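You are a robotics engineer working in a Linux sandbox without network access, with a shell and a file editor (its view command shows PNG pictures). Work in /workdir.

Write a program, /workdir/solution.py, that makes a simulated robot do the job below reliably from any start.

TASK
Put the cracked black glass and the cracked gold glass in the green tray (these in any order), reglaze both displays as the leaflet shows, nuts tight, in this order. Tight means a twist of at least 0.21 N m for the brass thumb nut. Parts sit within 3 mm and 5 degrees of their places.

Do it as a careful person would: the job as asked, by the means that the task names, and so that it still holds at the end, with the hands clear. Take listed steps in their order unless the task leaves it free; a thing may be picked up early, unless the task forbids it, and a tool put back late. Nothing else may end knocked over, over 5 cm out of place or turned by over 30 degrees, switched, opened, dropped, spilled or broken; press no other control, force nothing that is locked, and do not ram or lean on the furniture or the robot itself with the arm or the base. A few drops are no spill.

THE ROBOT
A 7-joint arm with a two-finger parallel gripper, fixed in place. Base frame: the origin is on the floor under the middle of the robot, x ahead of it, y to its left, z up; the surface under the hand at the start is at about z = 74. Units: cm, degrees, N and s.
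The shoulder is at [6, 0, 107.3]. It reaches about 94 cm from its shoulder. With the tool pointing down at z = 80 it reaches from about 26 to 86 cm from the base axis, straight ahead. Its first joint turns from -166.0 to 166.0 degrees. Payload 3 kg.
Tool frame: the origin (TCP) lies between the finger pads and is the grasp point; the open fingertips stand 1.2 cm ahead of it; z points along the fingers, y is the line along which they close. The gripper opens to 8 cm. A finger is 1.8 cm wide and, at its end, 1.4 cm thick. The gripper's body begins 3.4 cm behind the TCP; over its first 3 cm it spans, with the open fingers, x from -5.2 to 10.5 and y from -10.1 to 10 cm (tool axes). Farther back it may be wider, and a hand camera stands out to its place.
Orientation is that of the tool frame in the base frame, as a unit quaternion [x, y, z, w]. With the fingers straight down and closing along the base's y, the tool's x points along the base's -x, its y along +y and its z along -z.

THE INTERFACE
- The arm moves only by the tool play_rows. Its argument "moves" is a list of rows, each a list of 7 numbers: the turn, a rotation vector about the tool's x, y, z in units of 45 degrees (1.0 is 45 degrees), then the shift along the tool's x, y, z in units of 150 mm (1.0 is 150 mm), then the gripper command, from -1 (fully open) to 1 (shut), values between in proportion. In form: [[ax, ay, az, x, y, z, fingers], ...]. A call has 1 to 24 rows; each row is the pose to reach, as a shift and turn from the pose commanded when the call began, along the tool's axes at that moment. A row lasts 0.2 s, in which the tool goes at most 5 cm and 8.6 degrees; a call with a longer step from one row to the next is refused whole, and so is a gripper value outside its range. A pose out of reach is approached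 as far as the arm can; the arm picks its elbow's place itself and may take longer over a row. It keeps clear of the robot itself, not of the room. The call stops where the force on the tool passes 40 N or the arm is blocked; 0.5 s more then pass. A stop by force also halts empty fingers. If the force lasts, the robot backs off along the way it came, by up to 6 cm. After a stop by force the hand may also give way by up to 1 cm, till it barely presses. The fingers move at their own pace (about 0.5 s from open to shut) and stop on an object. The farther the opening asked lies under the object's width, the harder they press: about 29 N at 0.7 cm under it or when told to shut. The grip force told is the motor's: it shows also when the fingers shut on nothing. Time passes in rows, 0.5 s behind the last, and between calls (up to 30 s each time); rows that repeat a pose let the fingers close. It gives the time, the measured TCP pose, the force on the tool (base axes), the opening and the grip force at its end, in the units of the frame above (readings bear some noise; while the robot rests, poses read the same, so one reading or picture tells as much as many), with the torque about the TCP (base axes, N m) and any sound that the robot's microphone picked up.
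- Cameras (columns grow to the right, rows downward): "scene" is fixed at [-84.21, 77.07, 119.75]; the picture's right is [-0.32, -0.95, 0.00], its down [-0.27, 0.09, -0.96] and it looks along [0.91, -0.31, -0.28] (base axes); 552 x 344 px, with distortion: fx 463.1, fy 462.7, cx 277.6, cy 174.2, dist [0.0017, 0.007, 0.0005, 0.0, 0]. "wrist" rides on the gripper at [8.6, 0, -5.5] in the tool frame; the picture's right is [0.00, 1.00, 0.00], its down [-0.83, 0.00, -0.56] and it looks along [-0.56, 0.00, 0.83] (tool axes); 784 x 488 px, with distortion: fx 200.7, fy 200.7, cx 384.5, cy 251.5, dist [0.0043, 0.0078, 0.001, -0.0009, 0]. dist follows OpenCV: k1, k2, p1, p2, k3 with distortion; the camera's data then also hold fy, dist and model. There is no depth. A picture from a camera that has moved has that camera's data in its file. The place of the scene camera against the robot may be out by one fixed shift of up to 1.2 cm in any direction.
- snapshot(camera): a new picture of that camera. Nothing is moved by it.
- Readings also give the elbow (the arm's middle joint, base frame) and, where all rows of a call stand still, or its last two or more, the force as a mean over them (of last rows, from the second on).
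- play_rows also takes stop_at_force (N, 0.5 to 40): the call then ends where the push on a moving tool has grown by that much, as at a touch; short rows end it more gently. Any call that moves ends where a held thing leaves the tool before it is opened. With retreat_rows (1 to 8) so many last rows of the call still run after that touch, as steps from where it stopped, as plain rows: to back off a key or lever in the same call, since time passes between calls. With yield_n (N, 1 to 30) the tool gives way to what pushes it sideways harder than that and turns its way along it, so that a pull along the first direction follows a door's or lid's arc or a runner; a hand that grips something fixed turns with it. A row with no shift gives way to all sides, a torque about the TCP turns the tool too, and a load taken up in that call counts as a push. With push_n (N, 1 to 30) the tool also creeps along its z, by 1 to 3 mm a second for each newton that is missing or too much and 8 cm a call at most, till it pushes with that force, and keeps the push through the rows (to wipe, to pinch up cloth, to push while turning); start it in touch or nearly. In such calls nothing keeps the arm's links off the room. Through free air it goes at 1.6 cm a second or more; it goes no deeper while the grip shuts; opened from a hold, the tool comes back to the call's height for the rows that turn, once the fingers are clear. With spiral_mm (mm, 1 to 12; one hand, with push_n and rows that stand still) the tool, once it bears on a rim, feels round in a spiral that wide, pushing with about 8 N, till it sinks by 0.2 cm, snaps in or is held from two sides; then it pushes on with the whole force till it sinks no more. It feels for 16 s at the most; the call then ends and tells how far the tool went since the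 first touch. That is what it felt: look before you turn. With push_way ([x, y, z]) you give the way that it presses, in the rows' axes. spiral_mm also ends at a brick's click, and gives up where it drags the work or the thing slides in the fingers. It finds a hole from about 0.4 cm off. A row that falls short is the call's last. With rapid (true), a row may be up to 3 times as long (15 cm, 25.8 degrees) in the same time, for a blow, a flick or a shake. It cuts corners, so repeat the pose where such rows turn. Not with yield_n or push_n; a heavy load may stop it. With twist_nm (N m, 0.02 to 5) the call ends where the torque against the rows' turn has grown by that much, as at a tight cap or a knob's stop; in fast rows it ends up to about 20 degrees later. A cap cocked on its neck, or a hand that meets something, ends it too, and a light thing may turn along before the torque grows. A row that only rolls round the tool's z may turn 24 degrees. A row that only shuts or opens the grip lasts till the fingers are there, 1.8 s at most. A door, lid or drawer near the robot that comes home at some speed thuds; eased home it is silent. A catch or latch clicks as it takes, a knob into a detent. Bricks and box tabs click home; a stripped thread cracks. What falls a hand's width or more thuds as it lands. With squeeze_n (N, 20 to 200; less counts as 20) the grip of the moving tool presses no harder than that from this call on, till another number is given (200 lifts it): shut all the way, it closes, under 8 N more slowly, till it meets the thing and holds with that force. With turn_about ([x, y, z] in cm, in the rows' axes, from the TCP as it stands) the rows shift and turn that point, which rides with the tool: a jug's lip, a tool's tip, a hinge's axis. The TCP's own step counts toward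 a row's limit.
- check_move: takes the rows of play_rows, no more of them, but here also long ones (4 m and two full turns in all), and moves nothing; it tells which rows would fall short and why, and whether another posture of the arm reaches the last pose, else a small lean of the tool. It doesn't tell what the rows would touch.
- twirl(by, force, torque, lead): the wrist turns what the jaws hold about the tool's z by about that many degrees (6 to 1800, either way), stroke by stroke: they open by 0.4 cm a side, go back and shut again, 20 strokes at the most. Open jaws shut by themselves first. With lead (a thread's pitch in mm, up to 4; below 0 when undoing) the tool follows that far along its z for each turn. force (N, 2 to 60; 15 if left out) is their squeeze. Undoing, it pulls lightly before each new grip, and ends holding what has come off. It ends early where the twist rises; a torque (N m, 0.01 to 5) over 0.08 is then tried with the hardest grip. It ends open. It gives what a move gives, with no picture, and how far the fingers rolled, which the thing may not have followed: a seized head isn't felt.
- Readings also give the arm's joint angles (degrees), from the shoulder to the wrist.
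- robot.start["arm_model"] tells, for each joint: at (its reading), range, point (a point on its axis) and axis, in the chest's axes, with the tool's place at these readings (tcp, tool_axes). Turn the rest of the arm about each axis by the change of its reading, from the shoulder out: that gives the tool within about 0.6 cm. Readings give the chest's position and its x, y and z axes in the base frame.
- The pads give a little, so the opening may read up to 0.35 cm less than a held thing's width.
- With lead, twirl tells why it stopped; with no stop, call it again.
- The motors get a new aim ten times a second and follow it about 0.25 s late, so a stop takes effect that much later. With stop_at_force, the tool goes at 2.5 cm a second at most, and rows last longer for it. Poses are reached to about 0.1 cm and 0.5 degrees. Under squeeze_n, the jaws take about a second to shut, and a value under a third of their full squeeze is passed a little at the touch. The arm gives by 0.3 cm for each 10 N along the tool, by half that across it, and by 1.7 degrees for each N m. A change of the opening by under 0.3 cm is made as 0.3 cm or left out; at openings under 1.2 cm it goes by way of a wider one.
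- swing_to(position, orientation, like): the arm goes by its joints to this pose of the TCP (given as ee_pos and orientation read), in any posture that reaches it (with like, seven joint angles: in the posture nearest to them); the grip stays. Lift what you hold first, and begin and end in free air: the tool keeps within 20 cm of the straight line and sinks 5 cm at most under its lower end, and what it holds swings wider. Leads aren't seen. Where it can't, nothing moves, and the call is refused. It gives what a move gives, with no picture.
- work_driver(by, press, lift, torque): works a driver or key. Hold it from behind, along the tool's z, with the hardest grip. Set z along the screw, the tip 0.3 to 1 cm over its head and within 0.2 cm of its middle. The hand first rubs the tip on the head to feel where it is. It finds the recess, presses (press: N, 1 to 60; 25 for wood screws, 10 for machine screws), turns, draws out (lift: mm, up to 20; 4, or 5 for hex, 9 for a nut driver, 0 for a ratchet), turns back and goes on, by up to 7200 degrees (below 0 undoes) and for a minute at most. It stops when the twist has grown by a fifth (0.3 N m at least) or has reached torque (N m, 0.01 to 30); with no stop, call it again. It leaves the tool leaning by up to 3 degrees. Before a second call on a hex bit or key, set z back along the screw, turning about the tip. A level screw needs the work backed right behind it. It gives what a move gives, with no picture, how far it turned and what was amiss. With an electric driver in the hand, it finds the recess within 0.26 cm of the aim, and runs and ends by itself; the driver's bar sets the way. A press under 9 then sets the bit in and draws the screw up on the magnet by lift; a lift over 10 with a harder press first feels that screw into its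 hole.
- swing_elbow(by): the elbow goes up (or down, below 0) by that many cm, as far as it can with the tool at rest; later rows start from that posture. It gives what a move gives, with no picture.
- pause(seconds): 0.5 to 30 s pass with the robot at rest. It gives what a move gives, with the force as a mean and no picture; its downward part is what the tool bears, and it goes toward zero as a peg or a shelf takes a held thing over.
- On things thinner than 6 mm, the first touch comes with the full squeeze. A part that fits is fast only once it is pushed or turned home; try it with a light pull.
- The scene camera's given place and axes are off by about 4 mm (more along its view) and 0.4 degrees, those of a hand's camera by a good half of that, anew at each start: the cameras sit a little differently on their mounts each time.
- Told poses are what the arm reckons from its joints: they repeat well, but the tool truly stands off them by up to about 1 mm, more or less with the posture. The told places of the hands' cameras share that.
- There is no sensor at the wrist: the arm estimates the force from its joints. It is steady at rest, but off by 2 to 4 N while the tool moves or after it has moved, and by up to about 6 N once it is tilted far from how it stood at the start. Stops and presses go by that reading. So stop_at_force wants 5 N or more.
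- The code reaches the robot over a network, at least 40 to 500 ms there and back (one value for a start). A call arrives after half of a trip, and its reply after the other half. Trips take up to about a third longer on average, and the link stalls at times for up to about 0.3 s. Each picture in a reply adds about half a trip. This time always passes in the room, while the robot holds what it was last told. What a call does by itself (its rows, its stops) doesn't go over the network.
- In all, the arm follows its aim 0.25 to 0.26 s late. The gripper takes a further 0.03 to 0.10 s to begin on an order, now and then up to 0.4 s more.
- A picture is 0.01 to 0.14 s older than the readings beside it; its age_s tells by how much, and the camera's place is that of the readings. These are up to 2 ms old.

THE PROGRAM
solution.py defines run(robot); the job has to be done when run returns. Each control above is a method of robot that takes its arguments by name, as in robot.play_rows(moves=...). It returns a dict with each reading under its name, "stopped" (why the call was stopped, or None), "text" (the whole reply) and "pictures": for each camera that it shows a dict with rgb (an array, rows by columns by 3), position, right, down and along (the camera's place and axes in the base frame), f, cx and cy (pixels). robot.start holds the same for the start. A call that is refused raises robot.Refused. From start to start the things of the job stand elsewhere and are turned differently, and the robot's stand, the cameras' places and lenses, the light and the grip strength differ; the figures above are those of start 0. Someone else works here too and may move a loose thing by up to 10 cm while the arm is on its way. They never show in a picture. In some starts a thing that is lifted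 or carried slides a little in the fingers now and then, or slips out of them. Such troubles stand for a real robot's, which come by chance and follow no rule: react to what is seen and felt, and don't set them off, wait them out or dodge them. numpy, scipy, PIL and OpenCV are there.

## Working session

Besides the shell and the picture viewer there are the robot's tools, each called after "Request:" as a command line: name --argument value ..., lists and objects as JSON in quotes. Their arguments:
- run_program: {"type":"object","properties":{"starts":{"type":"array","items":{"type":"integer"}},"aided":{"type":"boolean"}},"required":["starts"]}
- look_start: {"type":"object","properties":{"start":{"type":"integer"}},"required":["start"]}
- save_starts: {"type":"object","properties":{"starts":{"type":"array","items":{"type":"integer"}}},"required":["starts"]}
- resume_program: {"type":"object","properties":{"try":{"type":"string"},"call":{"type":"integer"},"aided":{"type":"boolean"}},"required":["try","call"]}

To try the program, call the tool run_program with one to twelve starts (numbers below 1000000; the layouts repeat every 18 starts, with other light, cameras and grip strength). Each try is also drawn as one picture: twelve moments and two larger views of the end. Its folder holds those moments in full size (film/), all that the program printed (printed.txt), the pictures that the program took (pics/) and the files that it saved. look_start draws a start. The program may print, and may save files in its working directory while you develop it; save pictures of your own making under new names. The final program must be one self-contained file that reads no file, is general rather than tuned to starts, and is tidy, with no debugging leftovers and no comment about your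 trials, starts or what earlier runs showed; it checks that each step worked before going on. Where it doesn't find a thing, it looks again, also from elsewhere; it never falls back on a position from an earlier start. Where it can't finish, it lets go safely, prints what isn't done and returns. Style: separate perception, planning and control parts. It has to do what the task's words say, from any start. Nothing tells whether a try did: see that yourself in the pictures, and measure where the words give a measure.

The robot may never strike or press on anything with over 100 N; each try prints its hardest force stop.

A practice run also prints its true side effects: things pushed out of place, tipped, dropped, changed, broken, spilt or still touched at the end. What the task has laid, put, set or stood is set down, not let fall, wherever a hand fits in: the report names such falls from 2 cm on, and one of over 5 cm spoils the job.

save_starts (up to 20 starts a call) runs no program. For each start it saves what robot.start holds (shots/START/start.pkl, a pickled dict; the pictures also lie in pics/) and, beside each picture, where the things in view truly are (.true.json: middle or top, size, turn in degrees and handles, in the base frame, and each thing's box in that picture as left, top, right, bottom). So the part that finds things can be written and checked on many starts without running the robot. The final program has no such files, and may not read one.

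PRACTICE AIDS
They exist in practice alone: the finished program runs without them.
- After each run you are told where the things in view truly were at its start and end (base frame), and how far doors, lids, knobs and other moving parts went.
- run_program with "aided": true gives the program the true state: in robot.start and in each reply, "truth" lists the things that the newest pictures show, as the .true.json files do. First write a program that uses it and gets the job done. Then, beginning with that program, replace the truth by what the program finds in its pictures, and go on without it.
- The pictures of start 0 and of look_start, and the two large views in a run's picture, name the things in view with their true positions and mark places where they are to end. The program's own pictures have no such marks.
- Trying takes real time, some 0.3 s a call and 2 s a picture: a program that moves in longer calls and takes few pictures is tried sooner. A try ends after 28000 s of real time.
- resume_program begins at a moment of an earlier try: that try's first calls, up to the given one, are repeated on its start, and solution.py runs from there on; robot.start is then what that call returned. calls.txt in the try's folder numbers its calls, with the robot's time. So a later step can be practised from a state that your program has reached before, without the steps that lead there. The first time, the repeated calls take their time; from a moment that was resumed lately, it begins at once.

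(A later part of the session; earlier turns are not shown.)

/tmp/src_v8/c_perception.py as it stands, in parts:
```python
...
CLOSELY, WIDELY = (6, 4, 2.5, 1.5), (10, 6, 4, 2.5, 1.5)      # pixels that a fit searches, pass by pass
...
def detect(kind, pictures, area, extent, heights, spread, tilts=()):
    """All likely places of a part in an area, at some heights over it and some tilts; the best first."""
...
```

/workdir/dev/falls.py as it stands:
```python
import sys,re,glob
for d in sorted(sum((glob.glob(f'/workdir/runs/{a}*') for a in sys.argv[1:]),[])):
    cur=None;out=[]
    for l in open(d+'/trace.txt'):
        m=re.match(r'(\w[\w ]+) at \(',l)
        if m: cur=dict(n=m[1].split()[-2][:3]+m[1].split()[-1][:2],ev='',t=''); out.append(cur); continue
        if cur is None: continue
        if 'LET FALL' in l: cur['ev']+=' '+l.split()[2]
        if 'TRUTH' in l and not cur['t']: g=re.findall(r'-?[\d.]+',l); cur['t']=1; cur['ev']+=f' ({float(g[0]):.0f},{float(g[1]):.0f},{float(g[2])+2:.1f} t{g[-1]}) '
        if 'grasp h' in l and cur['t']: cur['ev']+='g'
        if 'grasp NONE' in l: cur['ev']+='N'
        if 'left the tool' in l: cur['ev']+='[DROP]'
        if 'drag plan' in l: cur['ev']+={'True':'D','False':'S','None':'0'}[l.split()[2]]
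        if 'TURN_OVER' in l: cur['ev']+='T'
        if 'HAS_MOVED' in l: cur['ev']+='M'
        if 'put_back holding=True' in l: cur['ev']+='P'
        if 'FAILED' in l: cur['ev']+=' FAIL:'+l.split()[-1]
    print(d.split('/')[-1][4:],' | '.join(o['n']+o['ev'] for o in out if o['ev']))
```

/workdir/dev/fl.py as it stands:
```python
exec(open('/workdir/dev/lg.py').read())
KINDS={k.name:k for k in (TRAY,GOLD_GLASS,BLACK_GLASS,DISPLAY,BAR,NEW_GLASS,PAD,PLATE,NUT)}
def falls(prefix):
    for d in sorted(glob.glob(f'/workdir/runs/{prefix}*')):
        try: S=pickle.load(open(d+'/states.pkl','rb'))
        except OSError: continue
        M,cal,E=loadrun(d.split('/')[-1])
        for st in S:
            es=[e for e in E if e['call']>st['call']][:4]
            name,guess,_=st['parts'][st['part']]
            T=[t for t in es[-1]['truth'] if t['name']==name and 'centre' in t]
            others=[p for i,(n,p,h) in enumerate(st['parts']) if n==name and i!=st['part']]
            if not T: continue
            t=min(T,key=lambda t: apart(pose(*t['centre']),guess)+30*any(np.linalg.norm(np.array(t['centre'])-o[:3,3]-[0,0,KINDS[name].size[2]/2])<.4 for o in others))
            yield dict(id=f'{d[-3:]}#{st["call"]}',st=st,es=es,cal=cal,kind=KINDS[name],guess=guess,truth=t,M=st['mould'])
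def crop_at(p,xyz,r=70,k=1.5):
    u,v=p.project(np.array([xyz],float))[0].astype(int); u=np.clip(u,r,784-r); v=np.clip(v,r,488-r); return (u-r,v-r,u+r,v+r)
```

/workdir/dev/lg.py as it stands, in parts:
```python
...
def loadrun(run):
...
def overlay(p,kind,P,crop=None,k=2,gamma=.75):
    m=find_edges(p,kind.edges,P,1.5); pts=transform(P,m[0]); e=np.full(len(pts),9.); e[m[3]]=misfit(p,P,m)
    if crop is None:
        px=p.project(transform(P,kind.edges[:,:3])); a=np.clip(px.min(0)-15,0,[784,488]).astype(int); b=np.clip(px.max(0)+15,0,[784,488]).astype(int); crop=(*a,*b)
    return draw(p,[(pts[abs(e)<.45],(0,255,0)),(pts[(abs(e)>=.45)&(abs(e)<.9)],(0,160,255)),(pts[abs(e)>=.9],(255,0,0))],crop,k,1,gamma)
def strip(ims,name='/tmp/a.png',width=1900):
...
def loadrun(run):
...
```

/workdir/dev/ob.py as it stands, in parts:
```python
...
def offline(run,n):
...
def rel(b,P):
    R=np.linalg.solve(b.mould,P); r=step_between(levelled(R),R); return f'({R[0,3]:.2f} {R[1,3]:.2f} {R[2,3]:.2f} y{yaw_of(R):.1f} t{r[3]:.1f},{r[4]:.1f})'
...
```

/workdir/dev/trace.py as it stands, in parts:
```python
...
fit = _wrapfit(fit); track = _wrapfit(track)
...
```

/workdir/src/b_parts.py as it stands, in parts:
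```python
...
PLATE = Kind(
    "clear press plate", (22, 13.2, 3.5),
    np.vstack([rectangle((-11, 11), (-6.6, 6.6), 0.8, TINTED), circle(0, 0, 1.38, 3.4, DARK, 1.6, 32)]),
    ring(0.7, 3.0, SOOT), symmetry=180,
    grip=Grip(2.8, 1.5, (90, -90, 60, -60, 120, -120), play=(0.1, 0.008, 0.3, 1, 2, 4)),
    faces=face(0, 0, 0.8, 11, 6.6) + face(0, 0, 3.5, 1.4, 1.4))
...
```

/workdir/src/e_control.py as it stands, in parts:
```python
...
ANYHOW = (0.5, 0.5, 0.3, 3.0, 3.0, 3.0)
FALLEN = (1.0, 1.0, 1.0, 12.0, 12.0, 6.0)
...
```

Request:
run_program --starts '[1820,1823,1817,1822,1826,1828,1831,1833]' --aided true

```text
start 1820: the program ran to its end; ended at 1001 s after 542 calls; force stops 0; side effects: none; picture: runs/097_start1820/film.png
truly, at the start (base frame, cm): cracked black glass middle [6.7, 49.7, 76.8], turned -34.0 degrees; scrap top [27.3, 62.1, 74.4], turned -156.0 degrees; cracked gold glass middle [14.2, 44.5, 76.8], turned -34.0 degrees; bare display middle [5.8, 48.4, 76.6], turned -34.0 degrees; new white glass middle [39.5, 15.4, 76.6], turned -53.0 degrees; orange press pad middle [0.5, 56.5, 76.7], turned -42.0 degrees; black guide bar middle [47.3, 49.5, 74.7], turned -81.0 degrees; bare display middle [13.3, 43.2, 76.6], turned -34.0 degrees; new white glass middle [45.0, 8.1, 76.6], turned -53.0 degrees; orange press pad middle [13.2, 71.5, 76.7], turned -37.0 degrees; black guide bar middle [20.4, 30.3, 74.7], turned -16.0 degrees; clear press plate middle [66.1, 25.9, 75.7], turned 150.0 degrees; brass thumb nut middle [57.7, 16.3, 74.7], turned -131.0 degrees; brass thumb nut middle [50.9, 21.1, 74.7], turned 175.0 degrees; display rest middle [9.5, 45.8, 75.2], turned -34.0 degrees; green tray middle [27.3, 62.1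, 75.2], turned -156.0 degrees
truly, at the end (base frame, cm): cracked black glass middle [25.9, 61.5, 74.7], turned 24.0 degrees; scrap top [27.3, 62.1, 74.4], turned -156.0 degrees; cracked gold glass middle [28.6, 62.7, 74.5], turned 24.0 degrees; new white glass middle [32.8, 40.2, 76.9], turned -45.0 degrees; orange press pad middle [38.7, 34.2, 77.2], turned -45.0 degrees; black guide bar middle [40.2, 41.8, 76.7], turned -45.0 degrees; new white glass middle [38.7, 34.3, 76.9], turned -45.0 degrees; orange press pad middle [32.7, 40.2, 77.2], turned -45.0 degrees; black guide bar middle [31.2, 32.7, 76.7], turned 135.0 degrees; clear press plate middle [35.7, 37.2, 79.2], turned 135.0 degrees; brass thumb nut middle [57.7, 16.3, 74.7], turned -131.0 degrees; brass thumb nut middle [50.9, 21.1, 74.7], turned 175.0 degrees; display rest middle [9.7, 45.9, 75.2], turned -35.0 degrees; press pad rest middle [0.5, 56.6, 75.2], turned -42.0 degrees; bonding mould middle [35.6, 37.2, 76.8], turned -45.0 degrees; green tray middle [27.3, 62.1, 75.2], turned -156.0 degrees
The cracked gold glass has slipped from the fingers.
The bare display has slipped from the fingers.
The bare display has slipped from the fingers.
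The black guide bar has slipped from the fingers.
The black guide bar has slipped from the fingers.
The new white glass has slipped from the fingers.
The orange press pad has slipped from the fingers.
The clear press plate has slipped from the fingers.
Stopped: the clear press plate was not found. Not done: set the press plate over the studs; put the nuts on the studs; run the nuts down; tighten the nuts.

start 1823: the program ran to its end; ended at 1175 s after 543 calls; force stops 0; side effects: none; picture: runs/097_start1823/film.png
truly, at the start (base frame, cm): cracked black glass middle [19.2, 53.1, 76.8], turned -51.0 degrees; scrap top [32.1, 63.7, 74.4], turned 51.0 degrees; cracked gold glass middle [25.0, 45.9, 76.8], turned -51.0 degrees; bare display middle [18.0, 52.1, 76.6], turned -51.0 degrees; new white glass middle [56.0, 21.9, 76.6], turned -60.0 degrees; orange press pad middle [11.8, 63.0, 76.7], turned -51.0 degrees; black guide bar middle [65.1, 44.0, 74.7], turned 152.0 degrees; bare display middle [23.8, 44.9, 76.6], turned -51.0 degrees; new white glass middle [60.6, 13.9, 76.6], turned -60.0 degrees; orange press pad middle [20.7, 74.2, 76.7], turned -53.0 degrees; black guide bar middle [39.2, 25.7, 74.7], turned 143.0 degrees; clear press plate middle [79.5, 27.9, 75.7], turned -128.0 degrees; brass thumb nut middle [68.5, 5.9, 74.7], turned -173.0 degrees; brass thumb nut middle [51.8, 8.2, 74.7], turned -101.0 degrees; display rest middle [20.9, 48.5, 75.2], turned -51.0 degrees; press pad rest middle [11.8, 63.0, 75.2], turned -51.0 degrees
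truly, at the end (base frame, cm): cracked black glass middle [35.8, 67.7, 74.7], turned -126.0 degrees; scrap top [32.8, 65.0, 74.4], turned 52.0 degrees; cracked gold glass middle [33.7, 66.3, 74.5], turned -128.0 degrees; bare display middle [30.2, 62.7, 74.7], turned 39.0 degrees; new white glass middle [56.0, 21.9, 76.6], turned -60.0 degrees; orange press pad middle [11.8, 63.0, 76.7], turned -51.0 degrees; black guide bar middle [65.1, 44.0, 74.7], turned 152.0 degrees; bare display middle [49.2, 37.8, 76.7], turned -45.0 degrees; new white glass middle [60.6, 13.9, 76.6], turned -60.0 degrees; orange press pad middle [20.7, 74.2, 76.7], turned -53.0 degrees; black guide bar middle [39.2, 25.7, 74.7], turned 143.0 degrees; clear press plate middle [79.5, 27.9, 75.7], turned -128.0 degrees; brass thumb nut middle [68.5, 5.9, 74.7], turned -173.0 degrees; brass thumb nut middle [51.8, 8.2, 74.7], turned -101.0 degrees; green tray middle [32.8, 65.0, 75.2], turned 52.0 degrees; press pad rest middle [20.7, 74.2, 75.2], turned -53.0 degrees
The cracked gold glass has slipped from the fingers.
The cracked black glass has slipped from the fingers.
The bare display has slipped from the fingers.
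Stopped: too many finds. Not done: lay the displays on their beds; set the guide bars on their dowels; lay the new glasses; lay the press pads; set the press plate over the studs; put the nuts on the studs; run the nuts down; tighten the nuts.

start 1817: the program ran to its end; ended at 2181 s after 891 calls; force stops 1, the hardest at 40 N; side effects: none; picture: runs/097_start1817/film.png
truly, at the start (base frame, cm): cracked black glass middle [14.9, 58.5, 76.8], turned -42.0 degrees; scrap top [31.6, 67.1, 74.4], turned -45.0 degrees; cracked gold glass middle [21.7, 52.3, 76.8], turned -42.0 degrees; bare display middle [13.8, 57.3, 76.6], turned -42.0 degrees; new white glass middle [48.6, 24.2, 76.6], turned -45.0 degrees; orange press pad middle [6.1, 64.1, 76.7], turned -53.0 degrees; black guide bar middle [57.3, 54.0, 74.7], turned -68.0 degrees; bare display middle [20.6, 51.2, 76.6], turned -42.0 degrees; new white glass middle [55.2, 17.7, 76.6], turned -45.0 degrees; orange press pad middle [24.9, 81.3, 76.7], turned -32.0 degrees; black guide bar middle [35.1, 32.1, 74.7], turned 136.0 degrees; clear press plate middle [68.6, 33.0, 75.7], turned 90.0 degrees; brass thumb nut middle [42.8, 15.5, 74.7], turned 99.0 degrees; brass thumb nut middle [62.3, 10.6, 74.7], turned 27.0 degrees; bonding mould middle [42.7, 44.3, 76.8], turned -45.0 degrees; display rest middle [17.2, 54.3, 75.2], turned -42.0 degrees
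truly, at the end (base frame, cm): cracked black glass middle [30.6, 68.3, 74.7], turned -44.0 degrees; scrap top [31.7, 67.3, 74.4], turned -44.0 degrees; cracked gold glass middle [32.7, 66.2, 74.5], turned -44.0 degrees; bare display middle [39.8, 47.3, 76.7], turned -45.0 degrees; new white glass middle [39.7, 47.2, 76.9], turned -44.0 degrees; orange press pad middle [6.1, 64.1, 76.7], turned -53.0 degrees; black guide bar middle [47.3, 48.8, 76.7], turned -45.0 degrees; bare display middle [45.7, 41.3, 76.7], turned -45.0 degrees; new white glass middle [49.8, 15.2, 75.3], turned 156.0 degrees; orange press pad middle [24.9, 81.3, 76.7], turned -32.0 degrees; black guide bar middle [38.2, 39.7, 76.7], turned 135.0 degrees; clear press plate middle [70.6, 33.4, 75.7], turned 93.0 degrees; brass thumb nut middle [41.5, 15.8, 74.7], turned 93.0 degrees; brass thumb nut middle [62.3, 10.6, 74.7], turned 27.0 degrees; new glass rest middle [47.8, 10.6, 75.2], turned -24.0 degrees; bonding mould middle [42.7, 44.3, 76.8], turned -45.0 degrees
The cracked gold glass has slipped from the fingers.
The cracked black glass has slipped from the fingers.
The bare display has slipped from the fingers.
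The black guide bar has slipped from the fingers.
The new white glass has slipped from the fingers.
The new white glass has slipped from the fingers.
Stopped: too many finds. Not done: lay the new glasses; lay the press pads; set the press plate over the studs; put the nuts on the studs; run the nuts down; tighten the nuts.

start 1822: the program ran to its end; ended at 2195 s after 1009 calls; force stops 0; side effects: none; picture: runs/097_start1822/film.png
truly, at the start (base frame, cm): cracked black glass middle [19.2, 62.4, 76.8], turned -46.0 degrees; scrap top [35.1, 70.6, 74.4], turned -45.0 degrees; cracked gold glass middle [25.5, 55.8, 76.8], turned -46.0 degrees; bare display middle [18.0, 61.3, 76.6], turned -46.0 degrees; new white glass middle [53.4, 29.3, 76.6], turned -32.0 degrees; orange press pad middle [8.9, 69.9, 76.7], turned -42.0 degrees; black guide bar middle [53.9, 59.6, 74.7], turned 142.0 degrees; bare display middle [24.4, 54.7, 76.6], turned -46.0 degrees; new white glass middle [61.2, 24.4, 76.6], turned -32.0 degrees; orange press pad middle [21.7, 78.8, 76.7], turned -67.0 degrees; black guide bar middle [32.4, 40.3, 74.7], turned 144.0 degrees; clear press plate middle [75.7, 35.2, 75.7], turned -52.0 degrees; brass thumb nut middle [48.4, 18.9, 74.7], turned 107.0 degrees; brass thumb nut middle [62.4, 7.7, 74.7], turned 105.0 degrees; display rest middle [21.2, 58.0, 75.2], turned -46.0 degrees; press pad rest middle [8.9, 69.9, 75.2], turned -42.0 degrees
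truly, at the end (base frame, cm): cracked black glass middle [34.1, 71.7, 74.7], turned -45.0 degrees; scrap top [35.1, 70.6, 74.4], turned -45.0 degrees; cracked gold glass middle [36.2, 69.6, 74.5], turned -45.0 degrees; new white glass middle [43.2, 50.7, 76.9], turned -45.0 degrees; orange press pad middle [43.3, 50.6, 77.2], turned 135.0 degrees; black guide bar middle [50.7, 52.2, 76.7], turned -45.0 degrees; new white glass middle [49.1, 44.7, 76.9], turned -45.0 degrees; orange press pad middle [49.1, 44.8, 77.2], turned 135.0 degrees; black guide bar middle [41.7, 43.1, 76.7], turned 135.0 degrees; clear press plate middle [46.2, 47.7, 79.2], turned -45.0 degrees; brass thumb nut middle [39.3, 54.6, 79.8], turned -91.0 degrees; brass thumb nut middle [53.1, 40.7, 79.8], turned -120.0 degrees; bonding mould middle [46.2, 47.7, 76.8], turned -45.0 degrees; new glass rest middle [57.3, 26.8, 75.2], turned -32.0 degrees; leaflet middle [58.7, 79.2, 87.3], turned -35.0 degrees; green tray middle [35.1, 70.6, 75.2], turned -45.0 degrees
The cracked gold glass has slipped from the fingers.
The cracked black glass has slipped from the fingers.
The bare display has slipped from the fingers.
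The bare display has slipped from the fingers.
The black guide bar has slipped from the fingers.
The black guide bar has slipped from the fingers.
The new white glass has slipped from the fingers.
The new white glass has slipped from the fingers.
The orange press pad has slipped from the fingers.
The orange press pad has slipped from the fingers.
The brass thumb nut has slipped from the fingers.
The brass thumb nut has slipped from the fingers.
Both displays are reglazed and the nuts are tight.

start 1826: the program ran to its end; ended at 1495 s after 688 calls; force stops 0; side effects: none; picture: runs/097_start1826/film.png
truly, at the start (base frame, cm): cracked black glass middle [12.9, 54.8, 76.8], turned -39.0 degrees; scrap top [28.1, 63.6, 74.4], turned -45.0 degrees; cracked gold glass middle [20.0, 49.0, 76.8], turned -39.0 degrees; bare display middle [11.9, 53.6, 76.6], turned -39.0 degrees; new white glass middle [47.6, 22.8, 76.6], turned -49.0 degrees; orange press pad middle [2.0, 61.7, 76.7], turned -60.0 degrees; black guide bar middle [47.6, 56.6, 74.7], turned 176.0 degrees; bare display middle [19.0, 47.7, 76.6], turned -39.0 degrees; new white glass middle [53.6, 15.8, 76.6], turned -49.0 degrees; orange press pad middle [21.7, 77.9, 76.7], turned -54.0 degrees; black guide bar middle [25.3, 31.7, 74.7], turned -36.0 degrees; clear press plate middle [69.9, 32.2, 75.7], turned -55.0 degrees; brass thumb nut middle [60.6, 12.0, 74.7], turned -22.0 degrees; brass thumb nut middle [38.8, 17.2, 74.7], turned -44.0 degrees; display rest middle [15.5, 50.6, 75.2], turned -39.0 degrees; press pad rest middle [2.0, 61.7, 75.2], turned -60.0 degrees
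truly, at the end (base frame, cm): cracked black glass middle [27.1, 64.8, 74.7], turned 135.0 degrees; scrap top [28.1, 63.8, 74.4], turned -45.0 degrees; cracked gold glass middle [29.2, 62.6, 74.5], turned 135.0 degrees; new white glass middle [36.1, 43.7, 76.9], turned -45.0 degrees; orange press pad middle [36.2, 43.7, 77.2], turned -45.0 degrees; black guide bar middle [43.7, 45.2, 76.7], turned -45.0 degrees; new white glass middle [42.2, 37.7, 76.9], turned -45.0 degrees; orange press pad middle [42.1, 37.7, 77.2], turned -45.0 degrees; black guide bar middle [34.6, 36.1, 76.7], turned 135.0 degrees; clear press plate middle [39.1, 40.8, 79.2], turned -45.0 degrees; brass thumb nut middle [60.6, 12.0, 74.7], turned -22.0 degrees; brass thumb nut middle [38.8, 17.2, 74.7], turned -44.0 degrees; display rest middle [16.0, 50.3, 75.2], turned -41.0 degrees; bonding mould middle [39.2, 40.7, 76.8], turned -45.0 degrees; press pad rest middle [2.0, 61.8, 75.2], turned -60.0 degrees; green tray middle [28.1, 63.8, 75.2], turned -45.0 degrees
The cracked gold glass has slipped from the fingers.
The cracked black glass has slipped from the fingers.
The bare display has slipped from the fingers.
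The black guide bar has slipped from the fingers.
The black guide bar has slipped from the fingers.
The new white glass has slipped from the fingers.
The orange press pad has slipped from the fingers.
The orange press pad has slipped from the fingers.
The clear press plate has slipped from the fingers.
Stopped: the clear press plate was not found. Not done: set the press plate over the studs; put the nuts on the studs; run the nuts down; tighten the nuts.

start 1828: the program ran to its end; ended at 1056 s after 545 calls; force stops 1, the hardest at 40 N; side effects: none; picture: runs/097_start1828/film.png
truly, at the start (base frame, cm): cracked black glass middle [61.2, -1.6, 76.8], turned -138.0 degrees; scrap top [70.6, -21.0, 74.4], turned -135.0 degrees; cracked gold glass middle [54.4, -7.8, 76.8], turned -138.0 degrees; bare display middle [60.1, -0.4, 76.6], turned -138.0 degrees; new white glass middle [27.8, -38.1, 76.6], turned -129.0 degrees; orange press pad middle [70.1, 4.7, 76.7], turned -126.0 degrees; black guide bar middle [59.6, -46.6, 74.7], turned 30.0 degrees; bare display middle [53.3, -6.6, 76.6], turned -138.0 degrees; new white glass middle [22.0, -45.2, 76.6], turned -129.0 degrees; orange press pad middle [83.6, -10.9, 76.7], turned -112.0 degrees; black guide bar middle [40.5, -17.4, 74.7], turned 38.0 degrees; clear press plate middle [38.0, -59.6, 75.7], turned -114.0 degrees; brass thumb nut middle [14.5, -47.5, 74.7], turned 155.0 degrees; brass thumb nut middle [18.5, -56.3, 74.7], turned -53.0 degrees; bonding mould middle [47.8, -32.1, 76.8], turned -135.0 degrees; new glass rest middle [24.9, -41.6, 75.2], turned -129.0 degrees
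truly, at the end (base frame, cm): cracked black glass middle [72.0, -19.7, 74.7], turned -134.0 degrees; scrap top [71.0, -20.7, 74.4], turned -133.0 degrees; cracked gold glass middle [69.9, -21.8, 74.5], turned -134.0 degrees; new white glass middle [50.9, -29.2, 76.9], turned -135.0 degrees; orange press pad middle [50.8, -29.1, 77.2], turned -135.0 degrees; black guide bar middle [52.4, -36.6, 76.7], turned -135.0 degrees; new white glass middle [44.9, -35.1, 76.9], turned -135.0 degrees; orange press pad middle [44.8, -35.1, 77.2], turned -135.0 degrees; black guide bar middle [43.3, -27.6, 76.7], turned 45.0 degrees; clear press plate middle [47.9, -32.1, 79.6], turned -135.0 degrees; brass thumb nut middle [14.5, -47.5, 74.7], turned 155.0 degrees; brass thumb nut middle [18.5, -56.3, 74.7], turned -53.0 degrees; display rest middle [56.7, -3.5, 75.2], turned -138.0 degrees; bonding mould middle [47.8, -32.1, 76.8], turned -135.0 degrees; press pad rest middle [70.1, 4.7, 75.2], turned -126.0 degrees; green tray middle [71.0, -20.7, 75.2], turned -133.0 degrees
The cracked gold glass has slipped from the fingers.
The bare display has slipped from the fingers.
The black guide bar has slipped from the fingers.
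The black guide bar has slipped from the fingers.
The new white glass has slipped from the fingers.
The new white glass has slipped from the fingers.
The orange press pad has slipped from the fingers.
The clear press plate has slipped from the fingers.
Stopped: the clear press plate was not found. Not done: set the press plate over the studs; put the nuts on the studs; run the nuts down; tighten the nuts.

start 1831: the program ran to its end; ended at 1842 s after 872 calls; force stops 1, the hardest at 40 N; side effects: none; picture: runs/097_start1831/film.png
truly, at the start (base frame, cm): cracked black glass middle [43.1, 34.0, 76.8], turned -87.0 degrees; scrap top [59.9, 27.3, 74.4], turned 88.0 degrees; cracked gold glass middle [43.7, 24.8, 76.8], turned -87.0 degrees; bare display middle [41.5, 33.9, 76.6], turned -87.0 degrees; new white glass middle [46.6, -17.6, 76.6], turned -86.0 degrees; orange press pad middle [38.4, 43.3, 76.7], turned -89.0 degrees; black guide bar middle [65.1, 3.2, 74.7], turned -101.0 degrees; bare display middle [42.1, 24.7, 76.6], turned -87.0 degrees; new white glass middle [47.2, -26.8, 76.6], turned -86.0 degrees; orange press pad middle [56.7, 47.1, 76.7], turned -98.0 degrees; black guide bar middle [33.7, 3.6, 74.7], turned 95.0 degrees; clear press plate middle [68.7, -24.9, 75.7], turned -179.0 degrees; brass thumb nut middle [44.4, -34.9, 74.7], turned 15.0 degrees; brass thumb nut middle [33.9, -20.5, 74.7], turned 90.0 degrees; bonding mould middle [51.5, 6.1, 76.8], turned -90.0 degrees; display rest middle [41.8, 29.3, 75.2], turned -87.0 degrees
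truly, at the end (base frame, cm): cracked black glass middle [59.8, 25.8, 74.7], turned -93.0 degrees; scrap top [59.9, 27.3, 74.4], turned 88.0 degrees; cracked gold glass middle [60.0, 28.9, 74.5], turned -92.0 degrees; new white glass middle [51.6, 10.2, 76.9], turned -90.0 degrees; orange press pad middle [51.6, 1.9, 77.2], turned 90.0 degrees; black guide bar middle [58.0, 6.1, 76.7], turned -90.0 degrees; new white glass middle [51.6, 1.9, 76.9], turned -90.0 degrees; orange press pad middle [51.6, 10.3, 77.2], turned -90.0 degrees; black guide bar middle [45.1, 6.1, 76.7], turned 90.0 degrees; clear press plate middle [51.5, 6.1, 79.2], turned -90.0 degrees; brass thumb nut middle [44.4, -34.9, 74.7], turned 15.0 degrees; brass thumb nut middle [33.9, -20.5, 74.7], turned 90.0 degrees; new glass rest middle [46.9, -22.2, 75.2], turned -86.0 degrees; bonding mould middle [51.5, 6.1, 76.8], turned -90.0 degrees; display rest middle [41.9, 29.1, 75.2], turned -85.0 degrees
The cracked black glass has slipped from the fingers.
The bare display has slipped from the fingers.
The bare display has slipped from the fingers.
The black guide bar has slipped from the fingers.
The black guide bar has slipped from the fingers.
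The new white glass has slipped from the fingers.
The new white glass has slipped from the fingers.
The orange press pad has slipped from the fingers.
The clear press plate has slipped from the fingers.
Stopped: the clear press plate was not found. Not done: set the press plate over the studs; put the nuts on the studs; run the nuts down; tighten the nuts.

start 1833: the program ran to its end; ended at 2974 s after 1247 calls; force stops 1, the hardest at 40 N; side effects: none; picture: runs/097_start1833/film.png
truly, at the start (base frame, cm): cracked black glass middle [21.6, 59.1, 76.8], turned -47.0 degrees; scrap top [37.6, 66.3, 74.4], turned -45.0 degrees; cracked gold glass middle [27.9, 52.3, 76.8], turned -47.0 degrees; bare display middle [20.4, 58.0, 76.6], turned -47.0 degrees; new white glass middle [53.7, 23.0, 76.6], turned -45.0 degrees; orange press pad middle [16.5, 67.9, 76.7], turned -51.0 degrees; black guide bar middle [62.9, 50.5, 74.7], turned -43.0 degrees; bare display middle [26.7, 51.3, 76.6], turned -47.0 degrees; new white glass middle [60.3, 16.5, 76.6], turned -45.0 degrees; orange press pad middle [31.0, 83.2, 76.7], turned -42.0 degrees; black guide bar middle [38.9, 33.4, 74.7], turned 120.0 degrees; clear press plate middle [77.3, 31.6, 75.7], turned -96.0 degrees; brass thumb nut middle [68.7, 14.7, 74.7], turned 112.0 degrees; brass thumb nut middle [66.9, 7.9, 74.7], turned -60.0 degrees; display rest middle [23.6, 54.6, 75.2], turned -47.0 degrees; press pad rest middle [16.5, 67.9, 75.2], turned -51.0 degrees
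truly, at the end (base frame, cm): cracked black glass middle [36.5, 67.4, 74.7], turned -45.0 degrees; scrap top [37.6, 66.3, 74.4], turned -45.0 degrees; cracked gold glass middle [38.6, 65.3, 74.5], turned -45.0 degrees; new white glass middle [46.8, 47.2, 76.9], turned -45.0 degrees; orange press pad middle [52.8, 41.3, 77.2], turned 135.0 degrees; black guide bar middle [54.3, 48.8, 76.7], turned -45.0 degrees; bare display middle [52.7, 41.3, 76.7], turned -45.0 degrees; new white glass middle [52.7, 41.3, 76.9], turned -45.0 degrees; orange press pad middle [46.8, 47.3, 77.2], turned 135.0 degrees; black guide bar middle [45.3, 39.7, 76.7], turned 135.0 degrees; clear press plate middle [49.8, 44.3, 79.2], turned -45.0 degrees; brass thumb nut middle [42.8, 51.2, 79.8], turned -118.0 degrees; brass thumb nut middle [50.3, 65.3, 74.7], turned -76.0 degrees; leaflet middle [67.1, 72.1, 87.3], turned -37.0 degrees; green tray middle [37.6, 66.3, 75.2], turned -45.0 degrees; bonding mould middle [49.7, 44.3, 76.8], turned -45.0 degrees
The cracked gold glass has slipped from the fingers.
The bare display has slipped from the fingers.
The bare display has slipped from the fingers.
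The black guide bar has slipped from the fingers.
The black guide bar has slipped from the fingers.
The new white glass has slipped from the fingers.
The new white glass has slipped from the fingers.
The new white glass has slipped from the fingers.
The orange press pad has slipped from the fingers.
The orange press pad has slipped from the fingers.
The brass thumb nut has slipped from the fingers.
Stopped: too many finds. Not done: put the nuts on the studs; run the nuts down; tighten the nuts.
```

```bash
cd /workdir; python3 dev/falls.py 097 | cut -c1-460
cat > /tmp/v.py <<'EOF'
exec(open('/workdir/dev/ob.py').read())
import re
ims=[]
for run in ('097_start1820','097_start1826','097_start1828','097_start1831'):
    T=open(f'/workdir/runs/{run}/trace.txt').read(); c0=int(re.findall(r'LOOK_FOR clear press plate #(\d+)',T)[0])
    b,part,seat=offline(run,10); M,cal,E=loadrun(run); es=[e for e in E if e['call']>c0][:5]
    for P in ([pic(e,cal) for e in es[:2]],[pic(e,cal) for e in es[2:]]):
        S=detect(PLATE,P,b.surface,(4,4),range(5),FALLEN,PLATE.tumbles)
        f=fit(PLATE,seat.pose,P,ANYHOW,WIDELY)
        print(run,[(rel(b,s.pose),*np.round([s.merit,s.support,s.likeness,s.visible],2)) for s in S[:1]],'| seat',rel(b,f.pose),round(f.merit,2))
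    ims.append(overlay(P[1],PLATE,f.pose,k=2))
strip(ims)
EOF
python3 /tmp/v.py | sed 's/np.float64//g'
```

```text
start1817 golgl #45 (-21,-8,2.7 t0) g | blagl #97 (-29,-7,2.7 t0) g | bardi #177 (-25,-10,0.3 t180) gT[DROP]g | guiba #338 (0,-6,1.9 t0) g | whigl #405 (13,-10,1.1 t156) DDgT[DROP]DgT[DROP]Dg | whigl #633 (23,-9,1.3 t157) SgggDgggSDS FAIL:finds
start1820 golgl #45 (-21,-4,2.1 t19) g | bardi #118 (-19,-11,2.5 t0) g | bardi #173 (-24,-9,1.5 t26) Dg | guiba #245 (0,-6,1.9 t0) g | guiba #297 (0,6,1.9 t0) g | whigl #377 (23,-11,2.4 t0) g | prepa #449 (-40,8,2.4 t0) g | prepl #502 FAIL:found
start1822 golgl #45 (-21,-6,2.8 t0) g | blagl #99 (-29,-8,2.7 t0) g | bardi #150 (-15,-10,0.8 t167) DDgT[DROP]gTg | bardiN (-26,-10,0.4 t0) g #455g | guiba #507 (0,-6,1.9 t0) g | guiba #570 (-0,6,1.9 t0) g | whigl #618 (13,-8,1.4 t163) gTg | whigl #726 (27,-6,2.5 t0) g | prepa #778 (-40,5,2.4 t0) gM | prepa #835 (-37,-8,0.1 t177) g | thunu #916 (-10,-0,5.0 t0) g | thunu #973 (10,-0,5.1 t0) g
start1823 golgl #42 (-21,-8,2.8 t3) g | blagl #97 (-28,-8,2.7 t0) g | bardi #151 (-19,-13,2.4 t0) g | bardiN (-23,5,1.7 t11) gggSgggDgggD FAIL:finds
start1826 golgl #45 (-21,5,1.7 t12) g | blagl #101 (-28,-4,2.7 t2) gg | bardi #183 (-18,-9,2.5 t0) g | guiba #266 (0,-6,1.9 t0) g | guiba #314 (0,6,1.9 t0) g | whigl #363 (13,-5,1.2 t25) SDg | prepa #484 (-35,13,2.5 t0) g | prepa #536 (-41,-11,2.5 t0) g | preplN (31,19,0.0 t0) g #636 FAIL:found
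start1828 golgl #45 (-22,-10,2.8 t0) g | bardi #139 (-18,-6,0.2 t3) Dg | guiba[DROP] (-5,-16,0.0 t0) g | guiba #263 (-0,6,2.0 t0) g | whigl #312 (17,-10,2.5 t0) g | whigl #371 (26,-9,2.5 t0) g | prepa #422 (-36,9,2.5 t0) g | prepl #499 FAIL:found
start1831 blagl #64 (-28,-8,2.7 t0) g | bardi #118 (-18,-9,2.5 t0) g | bardi #177 (-23,-7,0.3 t0) g | guiba #224 (-0,-6,1.9 t0) g | guiba #274 (-0,6,1.9 t0) g | whigl #325 (19,-4,0.1 t3) DDg | whigl #419 (33,-4,2.5 t0) g | prepa #470 (-30,-12,1.7 t39) SDg | prepl #591 (7,-29,-0.7 t0) NNN0N FAIL:found
start1833 golgl #45 (-22,4,1.6 t12) g | bardi #123D (-16,-17,-0.1 t180) gTg | bardi #311 (-31,-12,2.5 t0) g | guiba #360 (-0,-6,1.9 t0) g | guiba #412 (0,6,2.0 t0) g | whigl #472 (13,-9,1.2 t28) Dg[DROP]gDg | whigl #618 (23,-10,1.1 t17) SgDg[DROP]DDDg | prepa #820 (-37,-7,1.5 t34) Sg | prepa #895 (-41,14,2.4 t0) g | thunu[DROP] #1005D (34,-7,-0.1 t180) DDDDNDDDDDD FAIL:finds
097_start1820 [('(0.00 0.11 1.48 y-180.0 t-1.7,-0.0)', (0.62), (0.62), (1.0), (1.0))] | seat (0.01 0.11 1.47 y0.0 t1.7,0.0) 0.64
097_start1820 [('(0.05 0.18 1.39 y-179.5 t-2.2,-0.7)', (0.61), (0.61), (1.0), (1.0))] | seat (0.06 0.18 1.39 y0.5 t2.1,0.7) 0.61
097_start1826 [] | seat (-0.25 -0.42 1.43 y0.2 t2.1,0.1) 0.11
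097_start1826 [('(3.77 -3.31 0.22 y89.8 t-2.7,-0.3)', (0.33), (0.44), (0.5), (1.0))] | seat (0.20 0.76 1.98 y1.1 t-4.5,-1.3) 0.16
097_start1828 [('(-0.02 0.10 1.81 y-179.5 t0.1,2.6)', (0.73), (0.73), (1.0), (1.0))] | seat (-0.01 0.10 1.82 y0.5 t-0.1,-2.5) 0.73
097_start1828 [('(0.03 0.10 1.86 y0.5 t-0.2,-2.5)', (0.55), (0.55), (1.0), (1.0))] | seat (0.02 0.10 1.85 y0.4 t-0.2,-2.5) 0.54
097_start1831 [('(-0.03 0.11 1.45 y-179.8 t-3.2,-1.1)', (0.61), (0.61), (1.0), (1.0))] | seat (0.04 0.06 1.54 y0.4 t1.9,0.1) 0.61
097_start1831 [('(0.09 0.16 1.34 y-179.1 t-2.9,-1.2)', (0.64), (0.64), (1.0), (1.0))] | seat (0.10 0.15 1.35 y0.9 t2.8,1.2) 0.64
```

View /tmp/a.png

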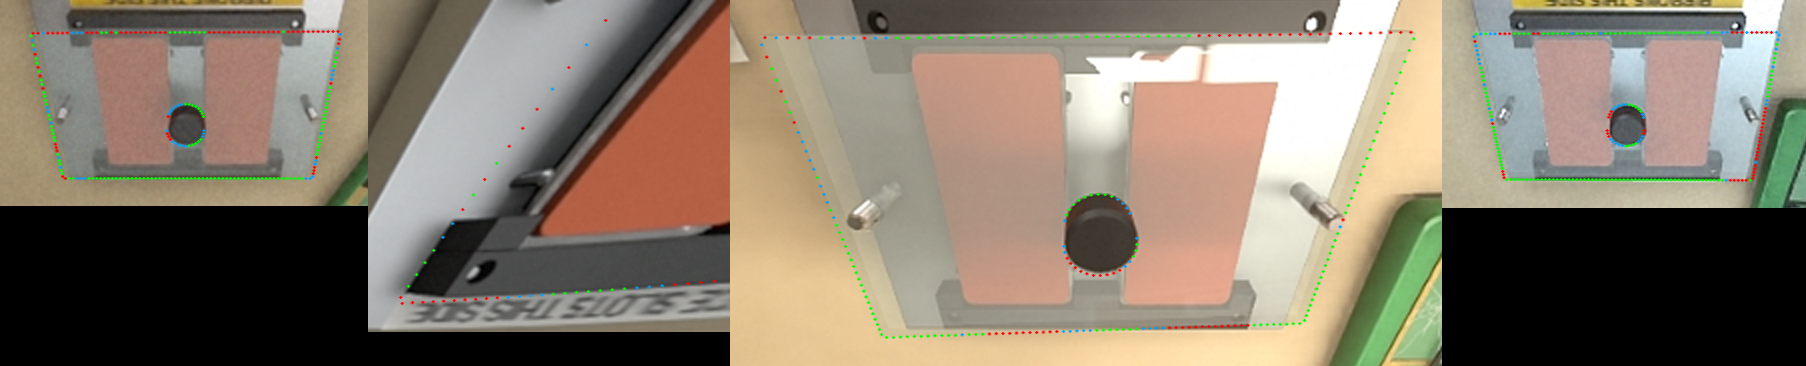

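```bash
cd /workdir; ls; wc -l src/*; cat build.sh; cat /tmp/few.py
```

```text
__pycache__
build.sh
dev
pics
runs
shots
solution.py
src
start0
   83 src/a_head.py
  256 src/b_parts.py
  341 src/c_perception.py
  415 src/d_planning.py
  707 src/e_control.py
  155 src/f_job.py
 1957 total
#!/bin/bash
# usage: build.sh [extra dev files...]
cd /workdir; cat src/*.py "$@" > solution.py; python3 -m py_compile solution.py && wc -l solution.py

STAGE_CHANCE = 0.0; MAX_FINDS = 12; DROP_CHANCE = 0.75; DROP_ROWS = (1, 7); LATE_OTHERS = True
Job.run_nuts_down = lambda s: None
```

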